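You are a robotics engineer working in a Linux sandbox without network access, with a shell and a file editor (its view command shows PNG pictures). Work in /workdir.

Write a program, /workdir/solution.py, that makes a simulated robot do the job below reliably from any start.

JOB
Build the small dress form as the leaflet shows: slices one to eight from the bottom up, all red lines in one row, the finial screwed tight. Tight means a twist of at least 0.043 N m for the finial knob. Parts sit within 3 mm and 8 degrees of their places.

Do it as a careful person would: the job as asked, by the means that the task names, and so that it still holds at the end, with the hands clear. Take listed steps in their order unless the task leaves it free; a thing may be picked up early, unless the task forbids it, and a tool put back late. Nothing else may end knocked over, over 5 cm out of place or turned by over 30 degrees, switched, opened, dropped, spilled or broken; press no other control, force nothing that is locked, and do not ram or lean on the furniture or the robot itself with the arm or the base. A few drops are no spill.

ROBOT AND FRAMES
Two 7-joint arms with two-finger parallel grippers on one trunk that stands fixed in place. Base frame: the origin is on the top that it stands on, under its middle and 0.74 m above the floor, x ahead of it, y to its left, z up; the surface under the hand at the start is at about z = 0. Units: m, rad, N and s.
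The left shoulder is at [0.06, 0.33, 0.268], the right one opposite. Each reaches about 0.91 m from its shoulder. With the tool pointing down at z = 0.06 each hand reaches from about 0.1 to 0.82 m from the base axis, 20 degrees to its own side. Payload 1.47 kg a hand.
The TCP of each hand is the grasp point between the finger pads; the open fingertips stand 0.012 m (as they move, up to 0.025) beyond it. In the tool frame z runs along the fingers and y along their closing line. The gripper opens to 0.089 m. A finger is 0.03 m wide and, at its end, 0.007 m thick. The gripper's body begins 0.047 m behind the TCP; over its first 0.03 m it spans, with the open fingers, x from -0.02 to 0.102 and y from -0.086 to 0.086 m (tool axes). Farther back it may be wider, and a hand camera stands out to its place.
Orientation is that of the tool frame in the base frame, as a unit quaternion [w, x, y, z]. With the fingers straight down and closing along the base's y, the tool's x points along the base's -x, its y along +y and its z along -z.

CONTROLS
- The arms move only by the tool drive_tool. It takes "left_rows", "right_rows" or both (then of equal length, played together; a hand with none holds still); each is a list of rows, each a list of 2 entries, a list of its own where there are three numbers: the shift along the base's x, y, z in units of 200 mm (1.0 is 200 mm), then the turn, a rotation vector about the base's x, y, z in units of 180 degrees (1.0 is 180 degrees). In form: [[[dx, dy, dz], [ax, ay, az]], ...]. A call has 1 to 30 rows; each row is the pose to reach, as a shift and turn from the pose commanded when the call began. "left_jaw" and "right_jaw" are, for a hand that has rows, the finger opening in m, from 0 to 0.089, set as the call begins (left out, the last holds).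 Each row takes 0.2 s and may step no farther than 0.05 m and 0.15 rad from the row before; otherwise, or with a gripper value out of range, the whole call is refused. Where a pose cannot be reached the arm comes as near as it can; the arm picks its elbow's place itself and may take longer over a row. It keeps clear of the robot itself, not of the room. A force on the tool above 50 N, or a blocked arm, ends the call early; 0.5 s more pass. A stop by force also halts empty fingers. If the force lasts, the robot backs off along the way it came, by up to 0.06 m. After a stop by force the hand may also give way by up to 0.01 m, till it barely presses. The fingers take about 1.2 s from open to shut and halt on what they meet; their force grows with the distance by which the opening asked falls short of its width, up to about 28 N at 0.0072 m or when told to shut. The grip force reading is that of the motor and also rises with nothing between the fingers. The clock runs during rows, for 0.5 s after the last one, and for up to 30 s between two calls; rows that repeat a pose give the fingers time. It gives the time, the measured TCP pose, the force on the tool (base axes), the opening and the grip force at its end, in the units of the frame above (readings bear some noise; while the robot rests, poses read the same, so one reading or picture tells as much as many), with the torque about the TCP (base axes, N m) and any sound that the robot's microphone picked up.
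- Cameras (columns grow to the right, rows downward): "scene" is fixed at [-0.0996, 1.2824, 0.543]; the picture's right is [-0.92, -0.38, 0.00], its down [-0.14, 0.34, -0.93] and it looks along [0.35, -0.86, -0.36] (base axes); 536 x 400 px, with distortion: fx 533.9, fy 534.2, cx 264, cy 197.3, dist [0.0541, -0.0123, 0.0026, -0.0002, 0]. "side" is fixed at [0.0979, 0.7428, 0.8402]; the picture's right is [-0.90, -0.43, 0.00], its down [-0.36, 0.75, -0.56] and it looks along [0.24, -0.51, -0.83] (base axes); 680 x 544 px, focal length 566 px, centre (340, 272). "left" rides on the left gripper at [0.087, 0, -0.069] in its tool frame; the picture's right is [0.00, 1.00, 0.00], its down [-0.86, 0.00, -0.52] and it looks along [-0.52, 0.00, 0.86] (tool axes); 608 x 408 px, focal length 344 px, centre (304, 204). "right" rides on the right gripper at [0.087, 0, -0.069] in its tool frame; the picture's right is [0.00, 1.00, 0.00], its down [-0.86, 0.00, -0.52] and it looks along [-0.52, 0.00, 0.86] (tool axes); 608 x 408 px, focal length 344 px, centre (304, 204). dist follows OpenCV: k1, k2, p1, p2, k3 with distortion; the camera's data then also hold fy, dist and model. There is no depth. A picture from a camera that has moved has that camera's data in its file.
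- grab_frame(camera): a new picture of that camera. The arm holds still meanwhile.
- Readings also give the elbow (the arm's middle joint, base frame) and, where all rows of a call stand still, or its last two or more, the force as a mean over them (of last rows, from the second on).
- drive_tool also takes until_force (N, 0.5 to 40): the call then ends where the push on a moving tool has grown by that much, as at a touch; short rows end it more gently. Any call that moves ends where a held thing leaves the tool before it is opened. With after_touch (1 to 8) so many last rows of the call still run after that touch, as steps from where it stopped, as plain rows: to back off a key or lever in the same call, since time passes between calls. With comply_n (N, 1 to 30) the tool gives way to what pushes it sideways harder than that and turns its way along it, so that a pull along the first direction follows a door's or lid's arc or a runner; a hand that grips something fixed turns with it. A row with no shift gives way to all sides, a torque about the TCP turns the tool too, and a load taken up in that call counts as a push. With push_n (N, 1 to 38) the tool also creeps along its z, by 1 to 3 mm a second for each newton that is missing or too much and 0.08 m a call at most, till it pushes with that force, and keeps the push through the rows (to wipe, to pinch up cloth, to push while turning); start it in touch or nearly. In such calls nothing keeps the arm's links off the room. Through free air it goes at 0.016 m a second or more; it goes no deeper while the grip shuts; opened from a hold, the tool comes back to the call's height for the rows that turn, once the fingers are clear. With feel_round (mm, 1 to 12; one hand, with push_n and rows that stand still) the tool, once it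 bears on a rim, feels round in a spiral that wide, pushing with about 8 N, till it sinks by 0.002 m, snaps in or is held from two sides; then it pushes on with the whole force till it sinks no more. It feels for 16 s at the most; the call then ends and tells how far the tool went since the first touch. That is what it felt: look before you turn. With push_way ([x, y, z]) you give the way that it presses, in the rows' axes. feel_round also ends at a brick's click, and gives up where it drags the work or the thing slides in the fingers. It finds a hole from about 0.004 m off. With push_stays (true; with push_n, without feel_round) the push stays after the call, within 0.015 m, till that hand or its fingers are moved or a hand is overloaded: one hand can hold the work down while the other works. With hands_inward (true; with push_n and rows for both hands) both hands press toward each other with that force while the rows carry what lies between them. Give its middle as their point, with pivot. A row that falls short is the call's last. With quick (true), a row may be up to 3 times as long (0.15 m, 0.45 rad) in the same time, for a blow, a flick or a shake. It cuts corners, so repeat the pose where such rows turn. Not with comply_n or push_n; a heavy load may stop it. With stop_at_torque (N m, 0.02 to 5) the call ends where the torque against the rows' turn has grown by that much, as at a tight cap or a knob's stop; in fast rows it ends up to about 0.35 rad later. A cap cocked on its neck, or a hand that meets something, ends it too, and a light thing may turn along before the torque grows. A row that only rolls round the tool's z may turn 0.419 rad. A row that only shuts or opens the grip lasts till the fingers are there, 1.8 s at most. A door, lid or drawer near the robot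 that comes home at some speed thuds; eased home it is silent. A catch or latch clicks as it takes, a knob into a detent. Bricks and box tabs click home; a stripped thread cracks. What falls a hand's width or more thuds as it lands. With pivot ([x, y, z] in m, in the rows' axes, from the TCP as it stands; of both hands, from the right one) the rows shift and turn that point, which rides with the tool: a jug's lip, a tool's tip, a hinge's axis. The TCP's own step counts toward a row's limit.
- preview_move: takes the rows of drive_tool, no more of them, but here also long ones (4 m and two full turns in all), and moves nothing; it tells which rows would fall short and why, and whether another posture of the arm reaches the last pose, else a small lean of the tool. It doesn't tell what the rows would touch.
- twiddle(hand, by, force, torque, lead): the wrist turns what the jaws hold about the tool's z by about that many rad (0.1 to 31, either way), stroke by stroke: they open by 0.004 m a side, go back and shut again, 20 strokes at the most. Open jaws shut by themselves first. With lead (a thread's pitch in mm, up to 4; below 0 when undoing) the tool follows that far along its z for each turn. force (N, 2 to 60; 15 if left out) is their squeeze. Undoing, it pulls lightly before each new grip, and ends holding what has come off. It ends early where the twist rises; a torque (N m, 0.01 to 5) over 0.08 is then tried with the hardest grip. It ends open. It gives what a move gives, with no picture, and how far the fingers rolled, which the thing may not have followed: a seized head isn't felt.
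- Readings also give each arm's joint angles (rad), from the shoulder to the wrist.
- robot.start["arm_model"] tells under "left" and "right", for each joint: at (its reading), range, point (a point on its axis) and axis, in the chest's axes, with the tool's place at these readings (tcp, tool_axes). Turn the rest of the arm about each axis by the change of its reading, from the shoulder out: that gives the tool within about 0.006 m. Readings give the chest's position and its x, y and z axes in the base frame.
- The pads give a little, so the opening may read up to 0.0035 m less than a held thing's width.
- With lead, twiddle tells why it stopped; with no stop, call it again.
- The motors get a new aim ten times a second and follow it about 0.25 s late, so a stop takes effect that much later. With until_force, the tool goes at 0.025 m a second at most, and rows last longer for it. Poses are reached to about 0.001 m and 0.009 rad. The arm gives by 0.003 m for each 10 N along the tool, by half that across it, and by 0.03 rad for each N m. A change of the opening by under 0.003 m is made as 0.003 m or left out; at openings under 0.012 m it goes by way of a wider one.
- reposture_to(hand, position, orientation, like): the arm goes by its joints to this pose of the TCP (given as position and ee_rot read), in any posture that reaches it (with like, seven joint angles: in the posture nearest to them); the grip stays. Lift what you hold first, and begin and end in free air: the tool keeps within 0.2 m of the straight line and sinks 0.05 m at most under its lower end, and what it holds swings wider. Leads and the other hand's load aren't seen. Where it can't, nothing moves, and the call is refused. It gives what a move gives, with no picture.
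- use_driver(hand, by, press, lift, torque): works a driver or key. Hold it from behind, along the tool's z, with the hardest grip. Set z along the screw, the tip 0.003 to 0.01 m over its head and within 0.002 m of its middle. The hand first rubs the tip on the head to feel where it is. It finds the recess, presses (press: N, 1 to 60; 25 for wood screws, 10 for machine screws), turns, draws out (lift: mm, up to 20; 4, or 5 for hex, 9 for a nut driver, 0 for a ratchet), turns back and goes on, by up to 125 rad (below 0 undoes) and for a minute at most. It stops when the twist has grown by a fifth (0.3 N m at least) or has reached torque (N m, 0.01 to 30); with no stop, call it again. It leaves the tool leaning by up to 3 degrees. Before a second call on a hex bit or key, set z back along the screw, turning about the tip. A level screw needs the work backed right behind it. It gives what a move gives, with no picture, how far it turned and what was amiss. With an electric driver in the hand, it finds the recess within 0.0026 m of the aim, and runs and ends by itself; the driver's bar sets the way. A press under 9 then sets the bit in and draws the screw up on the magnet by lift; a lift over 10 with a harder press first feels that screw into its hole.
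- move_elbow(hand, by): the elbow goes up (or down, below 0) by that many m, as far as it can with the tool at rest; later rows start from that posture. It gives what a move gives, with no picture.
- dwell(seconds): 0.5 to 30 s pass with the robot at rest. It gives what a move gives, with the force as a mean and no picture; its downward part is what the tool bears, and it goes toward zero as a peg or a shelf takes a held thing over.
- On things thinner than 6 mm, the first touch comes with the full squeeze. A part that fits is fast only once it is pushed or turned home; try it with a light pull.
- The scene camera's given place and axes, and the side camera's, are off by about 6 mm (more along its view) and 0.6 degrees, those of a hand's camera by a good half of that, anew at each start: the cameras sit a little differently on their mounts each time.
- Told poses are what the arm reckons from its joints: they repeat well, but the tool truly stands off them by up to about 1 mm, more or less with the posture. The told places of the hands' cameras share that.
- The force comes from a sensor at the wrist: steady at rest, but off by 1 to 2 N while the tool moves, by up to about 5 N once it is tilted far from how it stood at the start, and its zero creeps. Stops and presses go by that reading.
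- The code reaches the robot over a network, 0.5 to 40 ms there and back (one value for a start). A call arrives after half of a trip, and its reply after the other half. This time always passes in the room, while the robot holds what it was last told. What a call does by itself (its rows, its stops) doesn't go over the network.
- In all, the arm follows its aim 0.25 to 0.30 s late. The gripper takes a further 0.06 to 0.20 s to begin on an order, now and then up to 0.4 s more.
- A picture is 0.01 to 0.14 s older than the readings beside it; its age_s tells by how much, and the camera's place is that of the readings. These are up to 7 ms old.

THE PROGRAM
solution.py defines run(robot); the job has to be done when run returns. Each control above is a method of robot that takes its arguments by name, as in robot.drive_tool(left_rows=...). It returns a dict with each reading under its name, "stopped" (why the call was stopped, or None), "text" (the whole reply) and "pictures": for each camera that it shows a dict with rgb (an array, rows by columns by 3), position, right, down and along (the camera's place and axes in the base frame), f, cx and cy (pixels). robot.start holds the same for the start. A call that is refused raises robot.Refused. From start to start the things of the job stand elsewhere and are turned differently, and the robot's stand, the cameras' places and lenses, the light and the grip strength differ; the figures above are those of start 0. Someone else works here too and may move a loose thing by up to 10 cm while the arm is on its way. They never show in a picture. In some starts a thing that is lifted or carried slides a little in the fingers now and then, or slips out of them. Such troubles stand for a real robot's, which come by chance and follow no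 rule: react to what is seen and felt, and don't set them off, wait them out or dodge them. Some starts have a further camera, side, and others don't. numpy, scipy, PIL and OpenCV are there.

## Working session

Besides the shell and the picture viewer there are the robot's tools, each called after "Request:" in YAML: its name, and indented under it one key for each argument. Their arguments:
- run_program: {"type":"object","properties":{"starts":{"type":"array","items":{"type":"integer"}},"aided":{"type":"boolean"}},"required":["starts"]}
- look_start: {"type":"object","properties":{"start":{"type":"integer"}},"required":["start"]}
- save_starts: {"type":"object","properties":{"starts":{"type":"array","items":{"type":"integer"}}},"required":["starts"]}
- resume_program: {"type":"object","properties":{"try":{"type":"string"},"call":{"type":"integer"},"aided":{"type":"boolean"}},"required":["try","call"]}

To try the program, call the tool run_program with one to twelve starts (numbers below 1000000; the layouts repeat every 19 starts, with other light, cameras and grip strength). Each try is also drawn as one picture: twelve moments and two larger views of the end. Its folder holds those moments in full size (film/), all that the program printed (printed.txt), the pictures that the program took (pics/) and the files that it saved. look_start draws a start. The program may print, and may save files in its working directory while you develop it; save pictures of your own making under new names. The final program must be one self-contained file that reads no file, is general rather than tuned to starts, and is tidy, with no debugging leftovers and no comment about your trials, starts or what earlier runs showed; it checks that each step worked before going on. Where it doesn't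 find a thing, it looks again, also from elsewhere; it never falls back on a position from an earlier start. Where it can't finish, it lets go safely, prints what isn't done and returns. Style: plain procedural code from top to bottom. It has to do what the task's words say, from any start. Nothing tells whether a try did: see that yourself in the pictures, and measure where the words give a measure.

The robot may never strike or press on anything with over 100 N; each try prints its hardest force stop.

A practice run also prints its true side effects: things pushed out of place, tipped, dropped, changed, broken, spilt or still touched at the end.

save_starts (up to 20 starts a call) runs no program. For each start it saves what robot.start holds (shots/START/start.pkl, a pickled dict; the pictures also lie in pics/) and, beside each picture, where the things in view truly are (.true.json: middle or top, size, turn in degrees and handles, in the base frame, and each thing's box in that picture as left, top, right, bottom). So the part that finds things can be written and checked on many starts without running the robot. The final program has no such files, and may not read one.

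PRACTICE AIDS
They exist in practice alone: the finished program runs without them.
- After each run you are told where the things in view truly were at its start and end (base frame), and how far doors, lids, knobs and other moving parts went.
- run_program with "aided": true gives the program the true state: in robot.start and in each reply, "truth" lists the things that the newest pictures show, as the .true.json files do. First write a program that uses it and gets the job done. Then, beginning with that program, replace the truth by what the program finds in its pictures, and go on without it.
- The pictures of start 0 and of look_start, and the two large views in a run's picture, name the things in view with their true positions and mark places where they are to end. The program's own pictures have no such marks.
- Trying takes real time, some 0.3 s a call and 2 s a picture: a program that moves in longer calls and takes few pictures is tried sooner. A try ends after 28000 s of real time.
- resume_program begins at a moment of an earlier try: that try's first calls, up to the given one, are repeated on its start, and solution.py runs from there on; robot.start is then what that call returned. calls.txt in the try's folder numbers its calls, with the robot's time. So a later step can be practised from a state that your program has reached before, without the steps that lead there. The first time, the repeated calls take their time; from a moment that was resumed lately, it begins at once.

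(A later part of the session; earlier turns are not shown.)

Request:
run_program:
  starts: [94,95,89,96,98,99,100,101,102,103]

```text
start 94: the program ran to its end; ended at 692 s after 412 calls; force stops 0; side effects: none; picture: runs/029_start94/film.png
truly, at the start (base frame, m): dress form foot middle [0.363, -0.001, 0.015], turned -178.0 degrees; turned stem middle [0.198, -0.158, 0.018], turned 79.0 degrees; oval plate middle [0.272, 0.173, 0.016], turned -90.0 degrees; thigh slice middle [0.371, -0.163, 0.019], turned -82.0 degrees; hip slice middle [0.445, 0.297, 0.019], turned -97.0 degrees; high hip slice middle [0.465, -0.281, 0.019], turned -77.0 degrees; waist slice middle [0.356, 0.173, 0.019], turned -93.0 degrees; midriff slice middle [0.375, -0.287, 0.019], turned -80.0 degrees; bust slice middle [0.154, 0.229, 0.013], turned 8.0 degrees; chest slice middle [0.45, -0.158, 0.019], turned -84.0 degrees; shoulder slice middle [0.356, 0.297, 0.019], turned -82.0 degrees; neck block middle [0.438, 0.143, 0.018], turned -178.0 degrees; finial knob middle [0.296, -0.34, 0.017], turned 19.0 degrees; dress form leaflet middle [0.632, 0.036, 0.133], turned -91.0 degrees; slice tray middle [0.357, 0.235, 0.005], turned -90.0 degrees; stem tray middle [0.373, -0.225, 0.005], turned -86.0 degrees
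truly, at the end (base frame, m): dress form foot middle [0.363, -0.001, 0.015], turned -178.0 degrees; turned stem middle [0.363, -0.001, 0.036], turned 2.0 degrees; oval plate middle [0.363, -0.002, 0.056], turned -178.0 degrees; thigh slice middle [0.364, -0.003, 0.071], turned -178.0 degrees; hip slice middle [0.363, -0.002, 0.089], turned -178.0 degrees; high hip slice middle [0.364, -0.002, 0.107], turned -178.0 degrees; waist slice middle [0.364, 0.001, 0.124], turned -177.0 degrees; midriff slice middle [0.364, 0.003, 0.142], turned -177.0 degrees; bust slice middle [0.364, 0.005, 0.16], turned -177.0 degrees; chest slice middle [0.364, 0.004, 0.178], turned -178.0 degrees; shoulder slice middle [0.365, 0.001, 0.196], turned 180.0 degrees; neck block middle [0.364, 0.0, 0.213], turned -179.0 degrees; finial knob middle [0.364, 0.0, 0.228], turned 109.0 degrees; yellow t-shirt middle [0.341, 0.557, 0.032], its own corners (two of the hem, then the upper outer ends) [[0.337, 0.636, 0.001], [0.345, 0.564, 0.001], [0.243, 0.508, 0.001], [0.418, 0.612, 0.001]], the middle of its top edge [0.318, 0.473, 0.005], 20% lying open; slice tray middle [0.357, 0.235, 0.005], turned -90.0 degrees; stem tray middle [0.373, -0.225, 0.005], turned -86.0 degrees
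#240 t311 put_down left slice 6 -> None
#329 t436 grasp left neck block -> None
The dress form is built and its finial is tight. t692 calls 412 cpu 52 lower 12 left tool 1 travel fails 1 leant 0 staged 1

start 95: the program ran to its end; ended at 817 s after 511 calls; force stops 0; side effects: none; picture: runs/029_start95/film.png
truly, at the start (base frame, m): dress form foot middle [0.338, 0.162, 0.015], turned 110.0 degrees; turned stem middle [0.237, 0.002, 0.024], turned -93.0 degrees; oval plate middle [0.222, 0.323, 0.016], turned -90.0 degrees; thigh slice middle [0.325, -0.001, 0.019], turned -89.0 degrees; hip slice middle [0.395, 0.447, 0.019], turned -97.0 degrees; high hip slice middle [0.405, -0.129, 0.019], turned -84.0 degrees; waist slice middle [0.32, 0.321, 0.019], turned 41.0 degrees; midriff slice middle [0.301, -0.222, 0.013], turned 136.0 degrees; bust slice middle [0.216, 0.448, 0.019], turned -99.0 degrees; chest slice middle [0.404, -0.005, 0.019], turned -91.0 degrees; shoulder slice middle [0.079, 0.458, 0.013], turned -35.0 degrees; neck block middle [0.327, 0.462, 0.018], turned -56.0 degrees; finial knob middle [0.216, -0.173, 0.017], turned -119.0 degrees; stem tray middle [0.32, -0.063, 0.005], turned -93.0 degrees; slice tray middle [0.307, 0.385, 0.005], turned -90.0 degrees; dress form leaflet middle [0.581, 0.117, 0.133], turned -89.0 degrees
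truly, at the end (base frame, m): dress form foot middle [0.338, 0.162, 0.015], turned 110.0 degrees; turned stem middle [0.338, 0.162, 0.036], turned -70.0 degrees; oval plate middle [0.337, 0.161, 0.056], turned 111.0 degrees; thigh slice middle [0.335, 0.16, 0.071], turned 111.0 degrees; hip slice middle [0.335, 0.16, 0.089], turned 111.0 degrees; high hip slice middle [0.336, 0.16, 0.107], turned 111.0 degrees; waist slice middle [0.337, 0.161, 0.124], turned 111.0 degrees; midriff slice middle [0.339, 0.162, 0.142], turned 111.0 degrees; bust slice middle [0.341, 0.163, 0.16], turned 111.0 degrees; chest slice middle [0.341, 0.163, 0.178], turned 111.0 degrees; shoulder slice middle [0.338, 0.161, 0.196], turned 109.0 degrees; neck block middle [0.337, 0.161, 0.213], turned -159.0 degrees; finial knob middle [0.337, 0.161, 0.228], turned -74.0 degrees; yellow t-shirt middle [0.291, 0.707, 0.032], its own corners (two of the hem, then the upper outer ends) [[0.287, 0.786, 0.001], [0.295, 0.714, 0.001], [0.193, 0.658, 0.001], [0.368, 0.762, 0.001]], the middle of its top edge [0.268, 0.623, 0.005], 20% lying open; stem tray middle [0.32, -0.063, 0.005], turned -93.0 degrees; slice tray middle [0.307, 0.385, 0.005], turned -90.0 degrees
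#85 t110 press_home right stem -> False
#133 t177 put_down left plate -> None
#269 t355 set_on right slice 5 -> False
The dress form is built and its finial is tight. t817 calls 511 cpu 64 lower 28 left tool 3 travel fails 2 leant 0 staged 3

start 89: the program ran to its end; ended at 707 s after 428 calls; force stops 0; side effects: none; picture: runs/029_start89/film.png
truly, at the start (base frame, m): dress form foot middle [0.351, 0.014, 0.015], turned -15.0 degrees; turned stem middle [0.145, -0.104, 0.018], turned 161.0 degrees; oval plate middle [0.266, 0.173, 0.016], turned -88.0 degrees; thigh slice middle [0.376, -0.184, 0.019], turned -91.0 degrees; hip slice middle [0.436, 0.301, 0.019], turned -95.0 degrees; high hip slice middle [0.449, -0.283, 0.019], turned 161.0 degrees; waist slice middle [0.37, 0.166, 0.019], turned 170.0 degrees; midriff slice middle [0.343, -0.279, 0.019], turned 115.0 degrees; bust slice middle [0.184, 0.286, 0.013], turned 74.0 degrees; chest slice middle [0.455, -0.192, 0.019], turned -93.0 degrees; shoulder slice middle [0.347, 0.299, 0.019], turned -80.0 degrees; neck block middle [0.437, 0.178, 0.018], turned -89.0 degrees; finial knob middle [0.278, -0.232, 0.017], turned 123.0 degrees; stem tray middle [0.368, -0.246, 0.005], turned -95.0 degrees; dress form leaflet middle [0.626, 0.009, 0.133], turned -90.0 degrees; slice tray middle [0.35, 0.237, 0.005], turned -89.0 degrees
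truly, at the end (base frame, m): dress form foot middle [0.351, 0.014, 0.015], turned -15.0 degrees; turned stem middle [0.351, 0.014, 0.036], turned 165.0 degrees; oval plate middle [0.352, 0.015, 0.056], turned -15.0 degrees; thigh slice middle [0.353, 0.016, 0.071], turned -15.0 degrees; hip slice middle [0.353, 0.016, 0.089], turned -15.0 degrees; high hip slice middle [0.353, 0.016, 0.107], turned -15.0 degrees; waist slice middle [0.352, 0.014, 0.124], turned -15.0 degrees; midriff slice middle [0.351, 0.012, 0.142], turned -14.0 degrees; bust slice middle [0.351, 0.009, 0.16], turned -14.0 degrees; chest slice middle [0.352, 0.009, 0.178], turned -14.0 degrees; shoulder slice middle [0.352, 0.013, 0.196], turned -16.0 degrees; neck block middle [0.353, 0.014, 0.213], turned 165.0 degrees; finial knob middle [0.353, 0.014, 0.228], turned 163.0 degrees; yellow t-shirt middle [0.341, 0.557, 0.032], its own corners (two of the hem, then the upper outer ends) [[0.337, 0.636, 0.001], [0.345, 0.564, 0.001], [0.243, 0.508, 0.001], [0.418, 0.612, 0.001]], the middle of its top edge [0.318, 0.473, 0.005], 20% lying open; stem tray middle [0.368, -0.246, 0.005], turned -95.0 degrees; slice tray middle [0.35, 0.237, 0.005], turned -89.0 degrees
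#224 t299 press_home right slice 5 -> False
The dress form is built and its finial is tight. t707 calls 428 cpu 27 lower 27 left tool 0 travel fails 0 leant 0 staged 1

start 96: the program ran to its end; ended at 612 s after 364 calls; force stops 0; side effects: none; picture: runs/029_start96/film.png
truly, at the start (base frame, m): dress form foot middle [0.283, -0.095, 0.015], turned -95.0 degrees; turned stem middle [0.262, -0.252, 0.024], turned -98.0 degrees; oval plate middle [0.272, 0.073, 0.016], turned -90.0 degrees; thigh slice middle [0.349, -0.263, 0.019], turned -94.0 degrees; hip slice middle [0.445, 0.197, 0.019], turned -97.0 degrees; high hip slice middle [0.419, -0.379, 0.019], turned 68.0 degrees; waist slice middle [0.356, 0.073, 0.019], turned -93.0 degrees; midriff slice middle [0.328, -0.386, 0.019], turned -92.0 degrees; bust slice middle [0.136, 0.175, 0.013], turned 75.0 degrees; chest slice middle [0.428, -0.274, 0.019], turned -96.0 degrees; shoulder slice middle [0.335, 0.17, 0.019], turned 158.0 degrees; neck block middle [0.414, 0.09, 0.018], turned 126.0 degrees; finial knob middle [0.276, -0.351, 0.017], turned 174.0 degrees; dress form leaflet middle [0.616, -0.065, 0.133], turned -89.0 degrees; slice tray middle [0.357, 0.135, 0.005], turned -90.0 degrees; stem tray middle [0.339, -0.325, 0.005], turned -98.0 degrees
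truly, at the end (base frame, m): dress form foot middle [0.284, -0.095, 0.015], turned -95.0 degrees; turned stem middle [0.284, -0.095, 0.036], turned -96.0 degrees; oval plate middle [0.285, -0.095, 0.056], turned -97.0 degrees; thigh slice middle [0.286, -0.094, 0.071], turned -96.0 degrees; hip slice middle [0.286, -0.094, 0.089], turned -96.0 degrees; high hip slice middle [0.286, -0.094, 0.107], turned -96.0 degrees; waist slice middle [0.285, -0.094, 0.124], turned -96.0 degrees; midriff slice middle [0.282, -0.094, 0.142], turned -96.0 degrees; bust slice middle [0.28, -0.094, 0.16], turned -97.0 degrees; chest slice middle [0.28, -0.094, 0.178], turned -97.0 degrees; shoulder slice middle [0.284, -0.095, 0.196], turned -99.0 degrees; neck block middle [0.284, -0.095, 0.213], turned 82.0 degrees; finial knob middle [0.284, -0.095, 0.228], turned 167.0 degrees; yellow t-shirt middle [0.341, 0.457, 0.032], its own corners (two of the hem, then the upper outer ends) [[0.337, 0.536, 0.001], [0.345, 0.464, 0.001], [0.243, 0.408, 0.001], [0.418, 0.512, 0.001]], the middle of its top edge [0.318, 0.373, 0.005], 20% lying open; stem tray middle [0.339, -0.325, 0.005], turned -98.0 degrees; slice tray middle [0.357, 0.135, 0.005], turned -90.0 degrees
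The dress form is built and its finial is tight. t612 calls 364 cpu 25 lower 13 left tool 0 travel fails 0 leant 0 staged 0

start 98: the program ran to its end; ended at 699 s after 425 calls; force stops 0; side effects: none; picture: runs/029_start98/film.png
truly, at the start (base frame, m): dress form foot middle [0.245, 0.164, 0.015], turned 15.0 degrees; turned stem middle [0.095, 0.008, 0.018], turned -89.0 degrees; oval plate middle [0.222, 0.323, 0.016], turned -90.0 degrees; thigh slice middle [0.25, -0.014, 0.019], turned 83.0 degrees; hip slice middle [0.395, 0.447, 0.019], turned -97.0 degrees; high hip slice middle [0.397, -0.145, 0.019], turned -87.0 degrees; waist slice middle [0.306, 0.323, 0.019], turned -93.0 degrees; midriff slice middle [0.32, -0.111, 0.019], turned 83.0 degrees; bust slice middle [0.101, 0.454, 0.013], turned 160.0 degrees; chest slice middle [0.404, -0.021, 0.019], turned -94.0 degrees; shoulder slice middle [0.306, 0.447, 0.019], turned -82.0 degrees; neck block middle [0.417, 0.311, 0.018], turned -157.0 degrees; finial knob middle [0.257, -0.106, 0.017], turned 176.0 degrees; dress form leaflet middle [0.578, 0.165, 0.133], turned -90.0 degrees; slice tray middle [0.307, 0.385, 0.005], turned -90.0 degrees; stem tray middle [0.316, -0.074, 0.005], turned -96.0 degrees
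truly, at the end (base frame, m): dress form foot middle [0.245, 0.164, 0.015], turned 15.0 degrees; turned stem middle [0.245, 0.164, 0.036], turned -75.0 degrees; oval plate middle [0.245, 0.165, 0.056], turned 15.0 degrees; thigh slice middle [0.245, 0.166, 0.071], turned 15.0 degrees; hip slice middle [0.245, 0.166, 0.089], turned 15.0 degrees; high hip slice middle [0.244, 0.165, 0.107], turned 15.0 degrees; waist slice middle [0.244, 0.163, 0.124], turned 16.0 degrees; midriff slice middle [0.245, 0.161, 0.142], turned 16.0 degrees; bust slice middle [0.246, 0.16, 0.16], turned 16.0 degrees; chest slice middle [0.246, 0.16, 0.178], turned 14.0 degrees; shoulder slice middle [0.245, 0.164, 0.196], turned 12.0 degrees; neck block middle [0.245, 0.164, 0.213], turned 103.0 degrees; finial knob middle [0.245, 0.164, 0.228], turned -140.0 degrees; yellow t-shirt middle [0.291, 0.707, 0.032], its own corners (two of the hem, then the upper outer ends) [[0.287, 0.786, 0.001], [0.295, 0.714, 0.001], [0.193, 0.658, 0.001], [0.368, 0.762, 0.001]], the middle of its top edge [0.268, 0.623, 0.005], 20% lying open; stem tray middle [0.316, -0.074, 0.005], turned -96.0 degrees; slice tray middle [0.307, 0.385, 0.005], turned -90.0 degrees
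The dress form is built and its finial is tight. t699 calls 425 cpu 31 lower 19 left tool 0 travel fails 2 leant 0 staged 3

start 99: the program ran to its end; ended at 627 s after 374 calls; force stops 0; side effects: none; picture: runs/029_start99/film.png
truly, at the start (base frame, m): dress form foot middle [0.278, 0.213, 0.015], turned -135.0 degrees; turned stem middle [0.157, 0.067, 0.018], turned 121.0 degrees; oval plate middle [0.272, 0.373, 0.016], turned -90.0 degrees; thigh slice middle [0.359, 0.047, 0.019], turned -86.0 degrees; hip slice middle [0.445, 0.497, 0.019], turned -97.0 degrees; high hip slice middle [0.444, -0.077, 0.019], turned -81.0 degrees; waist slice middle [0.361, 0.345, 0.019], turned -105.0 degrees; midriff slice middle [0.32, -0.057, 0.019], turned 121.0 degrees; bust slice middle [0.161, 0.482, 0.013], turned -59.0 degrees; chest slice middle [0.438, 0.047, 0.019], turned -88.0 degrees; shoulder slice middle [0.356, 0.497, 0.019], turned -82.0 degrees; neck block middle [0.425, 0.366, 0.018], turned 154.0 degrees; finial knob middle [0.218, -0.162, 0.011], turned 57.0 degrees; stem tray middle [0.357, -0.015, 0.005], turned -90.0 degrees; yellow t-shirt middle [0.341, 0.757, 0.032], its own corners (two of the hem, then the upper outer ends) [[0.337, 0.836, 0.001], [0.345, 0.764, 0.001], [0.243, 0.708, 0.001], [0.418, 0.812, 0.001]], the middle of its top edge [0.318, 0.673, 0.005], 20% lying open; dress form leaflet middle [0.619, 0.255, 0.133], turned -94.0 degrees
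truly, at the end (base frame, m): dress form foot middle [0.278, 0.213, 0.015], turned -135.0 degrees; turned stem middle [0.278, 0.213, 0.036], turned 134.0 degrees; oval plate middle [0.279, 0.212, 0.056], turned -136.0 degrees; thigh slice middle [0.28, 0.211, 0.071], turned -135.0 degrees; hip slice middle [0.28, 0.212, 0.089], turned -135.0 degrees; high hip slice middle [0.28, 0.212, 0.107], turned -135.0 degrees; waist slice middle [0.278, 0.214, 0.124], turned -135.0 degrees; midriff slice middle [0.276, 0.216, 0.142], turned -135.0 degrees; bust slice middle [0.275, 0.217, 0.16], turned -134.0 degrees; chest slice middle [0.275, 0.217, 0.178], turned -134.0 degrees; shoulder slice middle [0.278, 0.214, 0.196], turned -136.0 degrees; neck block middle [0.278, 0.214, 0.213], turned 135.0 degrees; finial knob middle [0.278, 0.214, 0.228], turned 71.0 degrees; yellow t-shirt middle [0.341, 0.757, 0.032], its own corners (two of the hem, then the upper outer ends) [[0.337, 0.836, 0.001], [0.345, 0.764, 0.001], [0.243, 0.708, 0.001], [0.418, 0.812, 0.001]], the middle of its top edge [0.318, 0.673, 0.005], 20% lying open; slice tray middle [0.357, 0.435, 0.005], turned -90.0 degrees; stem tray middle [0.357, -0.015, 0.005], turned -90.0 degrees
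The dress form is built and its finial is tight. t627 calls 374 cpu 25 lower 13 left tool 0 travel fails 0 leant 0 staged 1

start 100: the program ran to its end; ended at 758 s after 474 calls; force stops 0; side effects: none; picture: runs/029_start100/film.png
truly, at the start (base frame, m): dress form foot middle [0.292, 0.007, 0.015], turned -67.0 degrees; turned stem middle [0.259, -0.157, 0.024], turned -28.0 degrees; oval plate middle [0.272, 0.173, 0.016], turned -90.0 degrees; thigh slice middle [0.368, -0.158, 0.019], turned -85.0 degrees; hip slice middle [0.456, 0.191, 0.019], turned 97.0 degrees; high hip slice middle [0.457, -0.28, 0.019], turned -80.0 degrees; waist slice middle [0.356, 0.173, 0.019], turned -93.0 degrees; midriff slice middle [0.361, -0.263, 0.019], turned 84.0 degrees; bust slice middle [0.285, 0.311, 0.019], turned -49.0 degrees; chest slice middle [0.447, -0.156, 0.019], turned -87.0 degrees; shoulder slice middle [0.168, 0.271, 0.013], turned -80.0 degrees; neck block middle [0.37, 0.306, 0.018], turned -95.0 degrees; finial knob middle [0.271, -0.232, 0.017], turned 135.0 degrees; dress form leaflet middle [0.62, 0.007, 0.133], turned -89.0 degrees; stem tray middle [0.368, -0.22, 0.005], turned -89.0 degrees; slice tray middle [0.357, 0.235, 0.005], turned -90.0 degrees
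truly, at the end (base frame, m): dress form foot middle [0.249, -0.024, 0.015], turned -67.0 degrees; turned stem middle [0.249, -0.024, 0.036], turned 23.0 degrees; oval plate middle [0.25, -0.024, 0.056], turned -67.0 degrees; thigh slice middle [0.251, -0.023, 0.071], turned -67.0 degrees; hip slice middle [0.251, -0.023, 0.089], turned -67.0 degrees; high hip slice middle [0.25, -0.024, 0.107], turned -67.0 degrees; waist slice middle [0.248, -0.025, 0.124], turned -67.0 degrees; midriff slice middle [0.246, -0.026, 0.142], turned -67.0 degrees; bust slice middle [0.244, -0.026, 0.16], turned -67.0 degrees; chest slice middle [0.244, -0.026, 0.178], turned -67.0 degrees; shoulder slice middle [0.248, -0.025, 0.196], turned -69.0 degrees; neck block middle [0.249, -0.024, 0.213], turned 113.0 degrees; finial knob middle [0.249, -0.024, 0.228], turned -172.0 degrees; yellow t-shirt middle [0.341, 0.557, 0.032], its own corners (two of the hem, then the upper outer ends) [[0.337, 0.636, 0.001], [0.345, 0.564, 0.001], [0.243, 0.508, 0.001], [0.418, 0.612, 0.001]], the middle of its top edge [0.318, 0.473, 0.005], 20% lying open; stem tray middle [0.368, -0.22, 0.005], turned -89.0 degrees; slice tray middle [0.357, 0.235, 0.005], turned -90.0 degrees
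#16 t22 calibrate left -> False
The dress form is built and its finial is tight. t758 calls 474 cpu 51 lower 25 left tool 2 travel fails 0 leant 0 staged 1

start 101: the program ran to its end; ended at 968 s after 513 calls; force stops 0; side effects: none; picture: runs/029_start101/film.png
truly, at the start (base frame, m): dress form foot middle [0.227, 0.156, 0.015], turned 47.0 degrees; turned stem middle [0.221, -0.003, 0.024], turned -90.0 degrees; oval plate middle [0.222, 0.323, 0.016], turned -90.0 degrees; thigh slice middle [0.309, -0.003, 0.019], turned -86.0 degrees; hip slice middle [0.395, 0.447, 0.019], turned -97.0 degrees; high hip slice middle [0.392, -0.142, 0.019], turned 31.0 degrees; waist slice middle [0.305, 0.311, 0.019], turned 124.0 degrees; midriff slice middle [0.287, -0.147, 0.019], turned 63.0 degrees; bust slice middle [0.095, 0.442, 0.013], turned 151.0 degrees; chest slice middle [0.392, -0.021, 0.019], turned -76.0 degrees; shoulder slice middle [0.306, 0.447, 0.019], turned -82.0 degrees; neck block middle [0.415, 0.353, 0.018], turned 163.0 degrees; finial knob middle [0.416, -0.219, 0.011], turned 180.0 degrees; dress form leaflet middle [0.571, 0.134, 0.133], turned -87.0 degrees; stem tray middle [0.307, -0.065, 0.005], turned -90.0 degrees; slice tray middle [0.307, 0.385, 0.005], turned -90.0 degrees
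truly, at the end (base frame, m): dress form foot middle [0.227, 0.156, 0.015], turned 47.0 degrees; turned stem middle [0.227, 0.156, 0.036], turned -43.0 degrees; oval plate middle [0.226, 0.157, 0.056], turned 48.0 degrees; thigh slice middle [0.225, 0.158, 0.071], turned 48.0 degrees; hip slice middle [0.225, 0.159, 0.089], turned 48.0 degrees; high hip slice middle [0.225, 0.158, 0.107], turned 48.0 degrees; waist slice middle [0.227, 0.158, 0.124], turned 48.0 degrees; midriff slice middle [0.228, 0.156, 0.142], turned 48.0 degrees; bust slice middle [0.229, 0.155, 0.16], turned 48.0 degrees; chest slice middle [0.229, 0.155, 0.178], turned 46.0 degrees; shoulder slice middle [0.226, 0.158, 0.196], turned 44.0 degrees; neck block middle [0.226, 0.158, 0.213], turned 46.0 degrees; finial knob middle [0.226, 0.158, 0.228], turned -169.0 degrees; yellow t-shirt middle [0.291, 0.707, 0.032], its own corners (two of the hem, then the upper outer ends) [[0.287, 0.786, 0.001], [0.295, 0.714, 0.001], [0.193, 0.658, 0.001], [0.368, 0.762, 0.001]], the middle of its top edge [0.268, 0.623, 0.005], 20% lying open; slice tray middle [0.307, 0.385, 0.005], turned -90.0 degrees; stem tray middle [0.307, -0.065, 0.005], turned -90.0 degrees
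#185 t245 press_home right slice 3 -> False
#204 t265 grasp left slice 4 -> None
#449 t819 screw_down right -> False
#479 t883 screw_down left -> False
The dress form is built and its finial is tight. t968 calls 513 cpu 48 lower 25 left tool 0 travel fails 0 leant 0 staged 3

start 102: the program ran to its end; ended at 731 s after 431 calls; force stops 0; side effects: none; picture: runs/029_start102/film.png
truly, at the start (base frame, m): dress form foot middle [0.214, 0.01, 0.015], turned 139.0 degrees; turned stem middle [0.083, -0.145, 0.018], turned 108.0 degrees; oval plate middle [0.172, 0.173, 0.016], turned -90.0 degrees; thigh slice middle [0.263, -0.159, 0.019], turned -82.0 degrees; hip slice middle [0.345, 0.297, 0.019], turned -97.0 degrees; high hip slice middle [0.172, -0.288, 0.019], turned 80.0 degrees; waist slice middle [0.256, 0.173, 0.019], turned -93.0 degrees; midriff slice middle [0.338, -0.372, 0.013], turned 153.0 degrees; bust slice middle [0.059, 0.212, 0.013], turned -79.0 degrees; chest slice middle [0.334, -0.13, 0.019], turned 93.0 degrees; shoulder slice middle [0.215, 0.295, 0.019], turned -99.0 degrees; neck block middle [0.322, 0.149, 0.018], turned 180.0 degrees; finial knob middle [0.182, -0.213, 0.017], turned -71.0 degrees; dress form leaflet middle [0.52, 0.003, 0.133], turned -90.0 degrees; stem tray middle [0.265, -0.221, 0.005], turned -86.0 degrees; slice tray middle [0.257, 0.235, 0.005], turned -90.0 degrees
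truly, at the end (base frame, m): dress form foot middle [0.214, 0.01, 0.015], turned 139.0 degrees; turned stem middle [0.214, 0.01, 0.036], turned 140.0 degrees; oval plate middle [0.214, 0.009, 0.056], turned 140.0 degrees; thigh slice middle [0.213, 0.008, 0.071], turned 140.0 degrees; hip slice middle [0.213, 0.008, 0.089], turned 141.0 degrees; high hip slice middle [0.213, 0.008, 0.107], turned 140.0 degrees; waist slice middle [0.214, 0.01, 0.124], turned 140.0 degrees; midriff slice middle [0.216, 0.012, 0.142], turned 140.0 degrees; bust slice middle [0.217, 0.013, 0.16], turned 140.0 degrees; chest slice middle [0.217, 0.013, 0.178], turned 138.0 degrees; shoulder slice middle [0.215, 0.009, 0.196], turned 137.0 degrees; neck block middle [0.215, 0.009, 0.213], turned 138.0 degrees; finial knob middle [0.215, 0.009, 0.228], turned -87.0 degrees; yellow t-shirt middle [0.241, 0.557, 0.032], its own corners (two of the hem, then the upper outer ends) [[0.237, 0.636, 0.001], [0.245, 0.564, 0.001], [0.143, 0.508, 0.001], [0.318, 0.612, 0.001]], the middle of its top edge [0.218, 0.473, 0.005], 20% lying open; stem tray middle [0.265, -0.221, 0.005], turned -86.0 degrees; slice tray middle [0.257, 0.235, 0.005], turned -90.0 degrees
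#100 t132 grasp right plate -> None
The dress form is built and its finial is tight. t731 calls 431 cpu 40 lower 20 left tool 0 travel fails 0 leant 0 staged 2

start 103: the program ran to its end; ended at 671 s after 418 calls; force stops 0; side effects: none; picture: runs/029_start103/film.png
truly, at the start (base frame, m): dress form foot middle [0.364, -0.036, 0.015], turned -110.0 degrees; turned stem middle [0.16, -0.137, 0.018], turned -117.0 degrees; oval plate middle [0.271, 0.122, 0.016], turned -88.0 degrees; thigh slice middle [0.359, -0.203, 0.019], turned -86.0 degrees; hip slice middle [0.439, 0.253, 0.019], turned -95.0 degrees; high hip slice middle [0.444, -0.327, 0.019], turned -81.0 degrees; waist slice middle [0.356, 0.126, 0.019], turned -91.0 degrees; midriff slice middle [0.354, -0.327, 0.019], turned -84.0 degrees; bust slice middle [0.26, 0.247, 0.019], turned -97.0 degrees; chest slice middle [0.457, -0.182, 0.019], turned 95.0 degrees; shoulder slice middle [0.35, 0.25, 0.019], turned -80.0 degrees; neck block middle [0.466, 0.156, 0.018], turned 28.0 degrees; finial knob middle [0.462, -0.41, 0.011], turned 10.0 degrees; dress form leaflet middle [0.63, -0.044, 0.133], turned -89.0 degrees; stem tray middle [0.357, -0.265, 0.005], turned -90.0 degrees; slice tray middle [0.354, 0.188, 0.005], turned -88.0 degrees
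truly, at the end (base frame, m): dress form foot middle [0.364, -0.036, 0.015], turned -110.0 degrees; turned stem middle [0.363, -0.036, 0.036], turned 160.0 degrees; oval plate middle [0.364, -0.036, 0.056], turned -110.0 degrees; thigh slice middle [0.365, -0.037, 0.071], turned -109.0 degrees; hip slice middle [0.365, -0.037, 0.089], turned -110.0 degrees; high hip slice middle [0.364, -0.037, 0.107], turned -110.0 degrees; waist slice middle [0.363, -0.036, 0.124], turned -110.0 degrees; midriff slice middle [0.36, -0.036, 0.142], turned -109.0 degrees; bust slice middle [0.359, -0.035, 0.16], turned -109.0 degrees; chest slice middle [0.359, -0.035, 0.178], turned -109.0 degrees; shoulder slice middle [0.363, -0.036, 0.196], turned -111.0 degrees; neck block middle [0.363, -0.037, 0.213], turned -109.0 degrees; finial knob middle [0.363, -0.037, 0.228], turned 109.0 degrees; yellow t-shirt middle [0.341, 0.507, 0.032], its own corners (two of the hem, then the upper outer ends) [[0.337, 0.586, 0.001], [0.345, 0.514, 0.001], [0.243, 0.458, 0.001], [0.418, 0.562, 0.001]], the middle of its top edge [0.318, 0.423, 0.005], 20% lying open; stem tray middle [0.357, -0.265, 0.005], turned -90.0 degrees; slice tray middle [0.354, 0.188, 0.005], turned -88.0 degrees
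The dress form is built and its finial is tight. t671 calls 418 cpu 24 lower 32 left tool 0 travel fails 0 leant 0 staged 0
```

```bash
cd /workdir; cp -r src old/src_029; wc -l src/*; grep -B12 "screw_down.*False" runs/029_start101/full.txt | cut -c1-260
```

```text
   19 src/a_head.py
   56 src/b_geom.py
  160 src/c_kin.py
  173 src/d_move.py
  154 src/e_parts.py
  249 src/f_fit.py
  135 src/g_find.py
  106 src/g_tumbled.py
  186 src/h_survey.py
   77 src/i_setup.py
  283 src/j_grasp.py
  171 src/k_build.py
  110 src/l_screw.py
   27 src/m_run.py
   43 src/z_dbg.py
 1949 total
#432 t567 park right -> True
#432 t567 plan_steadying  -> (left,[0.006 -0.005 0.166 y180 t90],0.0547,.)
#434 t571 travel left -> True
#435 t571 measure_torso left -> [0.227 0.157 -0.000 y48 t0]
#437 t577 steady left -> True
#440 t582 travel right -> True
   measure finial [-1.1  0.8  3.   0.   0.  -0. ] edge 0.65 truth 
   ! 443 t645 twiddle fingers rolled: 7.33|strokes: 7
   ! 444 t705 twiddle fingers rolled: 7.33|strokes: 7
   ! 445 t770 twiddle fingers rolled: 6.632|strokes: 8
   ! 446 t816 twiddle fingers rolled: 4.189|strokes: 4|stopped: the grip shut on nothing
   measure finial [-2.4 -7.  -1.2 -0.  -0.   0. ] edge 0.54 truth 
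#449 t819 screw_down right -> False
--
#464 t839 find_form  -> True
#464 t839 park left -> True
#466 t842 travel right -> True
#466 t842 park right -> True
#466 t842 plan_steadying  -> (right,[-0.000 -0.006 0.151 y90 t101],0.0730,.)
#468 t846 travel right -> True
#469 t846 measure_torso right -> [0.225 0.159 0.000 y49 t0]
#471 t852 steady right -> True
#473 t857 travel left -> True
   measure finial [ 0.4 -8.8  0.1  0.   0.  -0. ] edge 0.63 truth 
   ! 476 t881 twiddle fingers rolled: 5.411|strokes: 2|stopped: the grip shut on nothing
   measure finial [ 3.1 -0.7  0.5 -0.   0.  -0. ] edge 0.68 truth 
#479 t883 screw_down left -> False
```

```bash
cd /workdir; cat src/l_screw.py src/m_run.py
```

```text
# ---------------------------------------------------------------- screwing the finial tight

def side_grips():
    """Level grips on the chest, each (the tool's pose in the form's frame, the width held, a drawback)."""
    holds = [(-0.0048, 0.166, yaw, 0, 0.0547, 0) for yaw in (0, np.pi)]
    holds += [(0, 0.15, yaw, rise, 0.073, 0.005) for yaw in (np.pi / 2, -np.pi / 2) for rise in (0, 0.2)]
    return [(pointing_down(0, y, z, yaw + skew, rise - np.pi / 2) @ shift(0, 0, -0.006), width, drawback + 0.06 * abs(skew))
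            for y, z, yaw, rise, width, drawback in holds for skew in (0, 0.2, -0.2)]


def plan_screwing(job, hand):
    """The hand's grip on the finial as (tool pose, posture above it), or None."""
    G = pointing_down(0, 0, 0.007 + fingertip(2 * MODELS["finial"]["radius"]), 0)
    tools = [seat_of(job, "finial") @ spin @ G for spin in seat_turns("finial")]
    strokes = [[shift(0, 0, 0.06) @ tool, *(tool @ turn(0, 0, roll) for roll in (0, 1.05, 2.1, 3.15))] for tool in tools]
    Q, gaps = postures(job, hand, strokes, "form")
    best = first_reachable(job, hand, Q, np.minimum(gaps, 0.02) - 0.002 * np.abs(np.abs(Q[:, 6]) - np.pi / 2), gaps > 0)
    return None if best is None else (tools[best], Q[best])


def plan_steadying(job):
    """The best grip on the chest that leaves the finial to the other hand: (hand, grip, width, posture), or None."""
    options, widths, drawbacks = (np.array(column) for column in zip(*side_grips()))
    tools, plans = job["form"] @ options, []
    for hand in HANDS:
        Q, gaps = level_postures(job, hand, np.stack([tools @ shift(0, 0, -0.085), tools], 1), "form")
        merit = np.minimum(gaps, 0.025) - drawbacks - 0.001 * np.abs(Q - joints(job, hand)).sum(1) - tried(job, hand, tools)
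        plans += [(merit[k], hand, k, Q[k]) for k in np.flatnonzero(gaps > 0.003)]
    for _, hand, k, Q in sorted(plans, key=lambda plan: -plan[0]):
        (gripping,), _ = solve_joints(job["arm"][hand], tools[k:k + 1], Q[None])
        if plan_screwing(supposing(job, hand, gripping), other_hand(hand)) and route(job, hand, joints(job, hand), Q):
            return hand, options[k], widths[k], Q
    return None


def measure_torso(job, hand):
    """The pose of the pile of slices as a level hand sees it, or None if it isn't there."""
    view = look(job, hand)
    T, _ = refine([view], "torso", job["form"], [0.004, 0.004, 0.0005, 0.001, 0.001, 0.02], (20, 8, 6, 5, 4, 3, 2, 2))
    return T if edge_score(view, "torso", T) > 0.3 else None


def steady(job, hand, G, width, posture):
    """Takes the form by its chest. True if the hand holds it."""
    set_jaw(job, hand, OPEN)
    job["tried grips"].append((hand, job["form"] @ G))
    if not travel(job, hand, job["form"] @ G @ shift(0, 0, -0.085), posture):
        return False
    T = measure_torso(job, hand)
    if T is None:
        return False
    if glide(job, hand, shift(*(T - job["form"])[:2, 3], 0) @ job["form"] @ G, 0.008, until_force=5):
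        set_jaw(job, hand, 0)
        if holding(job, hand, width):
            return True
    release_form(job, hand)
    return False


def release_form(job, hand):
    set_jaw(job, hand, OPEN)
    back_off(job, hand, 0.085)


def screw_down(job, hand):
    """Turns the finial till the twist has risen to what is asked. True if it has and the finial is down."""
    width = 2 * MODELS["finial"]["radius"]
    set_jaw(job, hand, width + 0.012)
    plan = plan_screwing(job, hand)
    if plan is None or not travel(job, hand, shift(0, 0, 0.06) @ plan[0], plan[1]):
        return False
    view = look(job, hand)
    T = measure([view], "finial", shift(0, 0, 0.003) @ seat_of(job, "finial"), 0.008)
    if edge_score(view, "finial", T) < 0.4:
        return False
    tight = False
    if glide(job, hand, shift(*(T - seat_of(job, "finial"))[:3, 3]) @ plan[0], 0.008, until_force=5):
        for _ in range(12):
            reply = call(job, "twiddle", hand=hand, by=25, force=15, torque=TWIST, lead=1.0)
            tight = "rose to the torque" in reply["text"]
            if tight or reply["stopped"]:
                break
    if tight:    # the screwing has dragged the neck block to one end of its play: bring it back to the middle
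        set_jaw(job, hand, 0)
        glide(job, hand, tool_pose(job, hand) @ turn(0, 0, -0.1))
    set_jaw(job, hand, width + 0.012)
    back_off(job, hand)
    view = look(job, hand)
    T = measure([view], "finial", seat_of(job, "finial"), 0.008)
    return tight and edge_score(view, "finial", T) > 0.4 and T[2, 3] < SEATS["finial"] + 0.002


def tighten(job):
    """One hand steadies the form while the other screws the finial down. True if it is tight."""
    for attempt in range(4):
        if attempt and not find_form(job):
            return False
        for hand in HANDS:
            park(job, hand)
        plan = plan_steadying(job)
        if plan and steady(job, *plan):
            holder = plan[0]
            tight = screw_down(job, other_hand(holder))
            park(job, other_hand(holder))
            release_form(job, holder)
            if tight:
                return measure_torso(job, holder) is not None
    return False


# ---------------------------------------------------------------- the job

def build(job):
    """Does the job's steps in their order. Gives what isn't done, or None."""
    if not get_ready(job):
        return "the foot wasn't found or didn't stay in place, so nothing is built"
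    for name in loose_parts(job):
        if not add_part(job, name):
            return "these parts are not on the form: " + ", ".join(loose_parts(job))
        job.update({"tried grips": [], "tried ways": []})
        print(name, "is on")
    return None if tighten(job) else "the finial isn't known to be tight"


def run(robot):
    job = new_job(robot)
    try:
        undone = build(job)
    except robot.Refused as refusal:
        undone = f"the work stopped with the {job['top']} on top, as a move was refused ({refusal})"
    for hand in HANDS:
        unload(job, hand)
    for hand in HANDS:
        park(job, hand)
    print("Not done: " + undone if undone else "The dress form is built and its finial is tight.")
```

```bash
cd /workdir; sed -n '/#432 t567 park right/,$p' runs/029_start101/full.txt | cut -c1-260; tail -60 runs/029_start101/calls.txt | cut -c1-220; ls runs/029_start101/pics | tail -30
```

```text
#432 t567 park right -> True
#432 t567 plan_steadying  -> (left,[0.006 -0.005 0.166 y180 t90],0.0547,.)
#434 t571 travel left -> True
#435 t571 measure_torso left -> [0.227 0.157 -0.000 y48 t0]
#437 t577 steady left -> True
#440 t582 travel right -> True
   measure finial [-1.1  0.8  3.   0.   0.  -0. ] edge 0.65 truth 
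   ! 443 t645 twiddle fingers rolled: 7.33|strokes: 7
   ! 444 t705 twiddle fingers rolled: 7.33|strokes: 7
   ! 445 t770 twiddle fingers rolled: 6.632|strokes: 8
   ! 446 t816 twiddle fingers rolled: 4.189|strokes: 4|stopped: the grip shut on nothing
   measure finial [-2.4 -7.  -1.2 -0.  -0.   0. ] edge 0.54 truth 
#449 t819 screw_down right -> False
#452 t826 travel right -> True
#452 t826 park right -> True
#455 t831 travel left -> True
#455 t831 park left -> True
#457 t834 travel right -> True
#459 t836 travel right -> True
#461 t838 travel right -> True
#463 t839 travel right -> True
#464 t839 find_form  -> True
#464 t839 park left -> True
#466 t842 travel right -> True
#466 t842 park right -> True
#466 t842 plan_steadying  -> (right,[-0.000 -0.006 0.151 y90 t101],0.0730,.)
#468 t846 travel right -> True
#469 t846 measure_torso right -> [0.225 0.159 0.000 y49 t0]
#471 t852 steady right -> True
#473 t857 travel left -> True
   measure finial [ 0.4 -8.8  0.1  0.   0.  -0. ] edge 0.63 truth 
   ! 476 t881 twiddle fingers rolled: 5.411|strokes: 2|stopped: the grip shut on nothing
   measure finial [ 3.1 -0.7  0.5 -0.   0.  -0. ] edge 0.68 truth 
#479 t883 screw_down left -> False
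#482 t891 travel left -> True
#482 t891 park left -> True
#484 t894 park left -> True
#486 t898 travel right -> True
#488 t901 travel right -> True
#489 t901 find_form  -> True
#489 t901 park left -> True
#491 t905 travel right -> True
#491 t905 park right -> True
#491 t905 plan_steadying  -> (right,[-0.000 -0.006 0.150 y90 t90],0.0730,.)
#493 t910 travel right -> True
#494 t910 measure_torso right -> [0.225 0.159 0.001 y48 t0]
#496 t916 steady right -> True
#498 t920 travel left -> True
   measure finial [ 0.9  1.2 -1.2  0.   0.   0. ] edge 0.72 truth 
   ! 501 t952 twiddle fingers rolled: 7.767|strokes: 4|stopped: the twist at the wrist rose to the torque asked for
   measure finial [0.8 2.  0.5 0.  0.  0. ] edge 0.62 truth 
#506 t956 screw_down left -> True
#509 t963 travel left -> True
#509 t963 park left -> True
#512 t966 measure_torso right -> [0.224 0.159 0.001 y47 t0]
#512 t966 tighten  -> True
#512 t966 park left -> True
#513 t968 travel right -> True
#513 t968 park right -> True
The dress form is built and its finial is tight.
454 829.4 s drive_tool
455 831.4 s reposture_to
456 833.1 s reposture_to
457 834.4 s reposture_to
458 834.4 s grab_frame
459 835.9 s reposture_to
460 835.9 s grab_frame
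461 837.8 s reposture_to
462 837.8 s grab_frame
463 839.3 s reposture_to
464 839.3 s grab_frame
465 840.8 s reposture_to
466 842.1 s reposture_to
467 844.1 s drive_tool
468 846.1 s reposture_to
469 846.1 s grab_frame
470 850.2 s drive_tool
471 852.1 s drive_tool
472 853.7 s drive_tool
473 857.2 s reposture_to
474 857.2 s grab_frame
475 860.1 s drive_tool
476 880.8 s twiddle
477 881.9 s drive_tool
478 883.3 s drive_tool
479 883.3 s grab_frame
480 885.4 s reposture_to
481 888.4 s reposture_to
482 890.6 s reposture_to
483 891.7 s drive_tool
484 893.5 s drive_tool
485 895.5 s reposture_to
486 898.1 s reposture_to
487 898.1 s grab_frame
488 900.6 s reposture_to
489 900.6 s grab_frame
490 903.1 s reposture_to
491 905.4 s reposture_to
492 907.4 s drive_tool
493 909.6 s reposture_to
494 909.6 s grab_frame
495 913.7 s drive_tool
496 915.6 s drive_tool
497 916.4 s drive_tool
498 919.9 s reposture_to
499 919.9 s grab_frame
500 922.8 s drive_tool
501 951.6 s twiddle
502 953.0 s drive_tool
503 953.7 s drive_tool
504 954.9 s drive_tool
505 956.4 s drive_tool
506 956.4 s grab_frame
507 958.5 s reposture_to
508 961.5 s reposture_to
509 962.7 s reposture_to
510 963.9 s drive_tool
511 965.6 s drive_tool
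512 965.6 s grab_frame
513 967.9 s reposture_to
488_right.json
488_right.png
500_right.json
500_right.png
509_right.json
509_right.png
511_right.json
511_right.png
513_right.json
513_right.png
515_right.json
515_right.png
520_right.json
520_right.png
525_left.json
525_left.png
531_left.json
531_left.png
539_right.json
539_right.png
541_right.json
541_right.png
547_right.json
547_right.png
552_left.json
552_left.png
560_left.json
560_left.png
566_right.json
566_right.png
```

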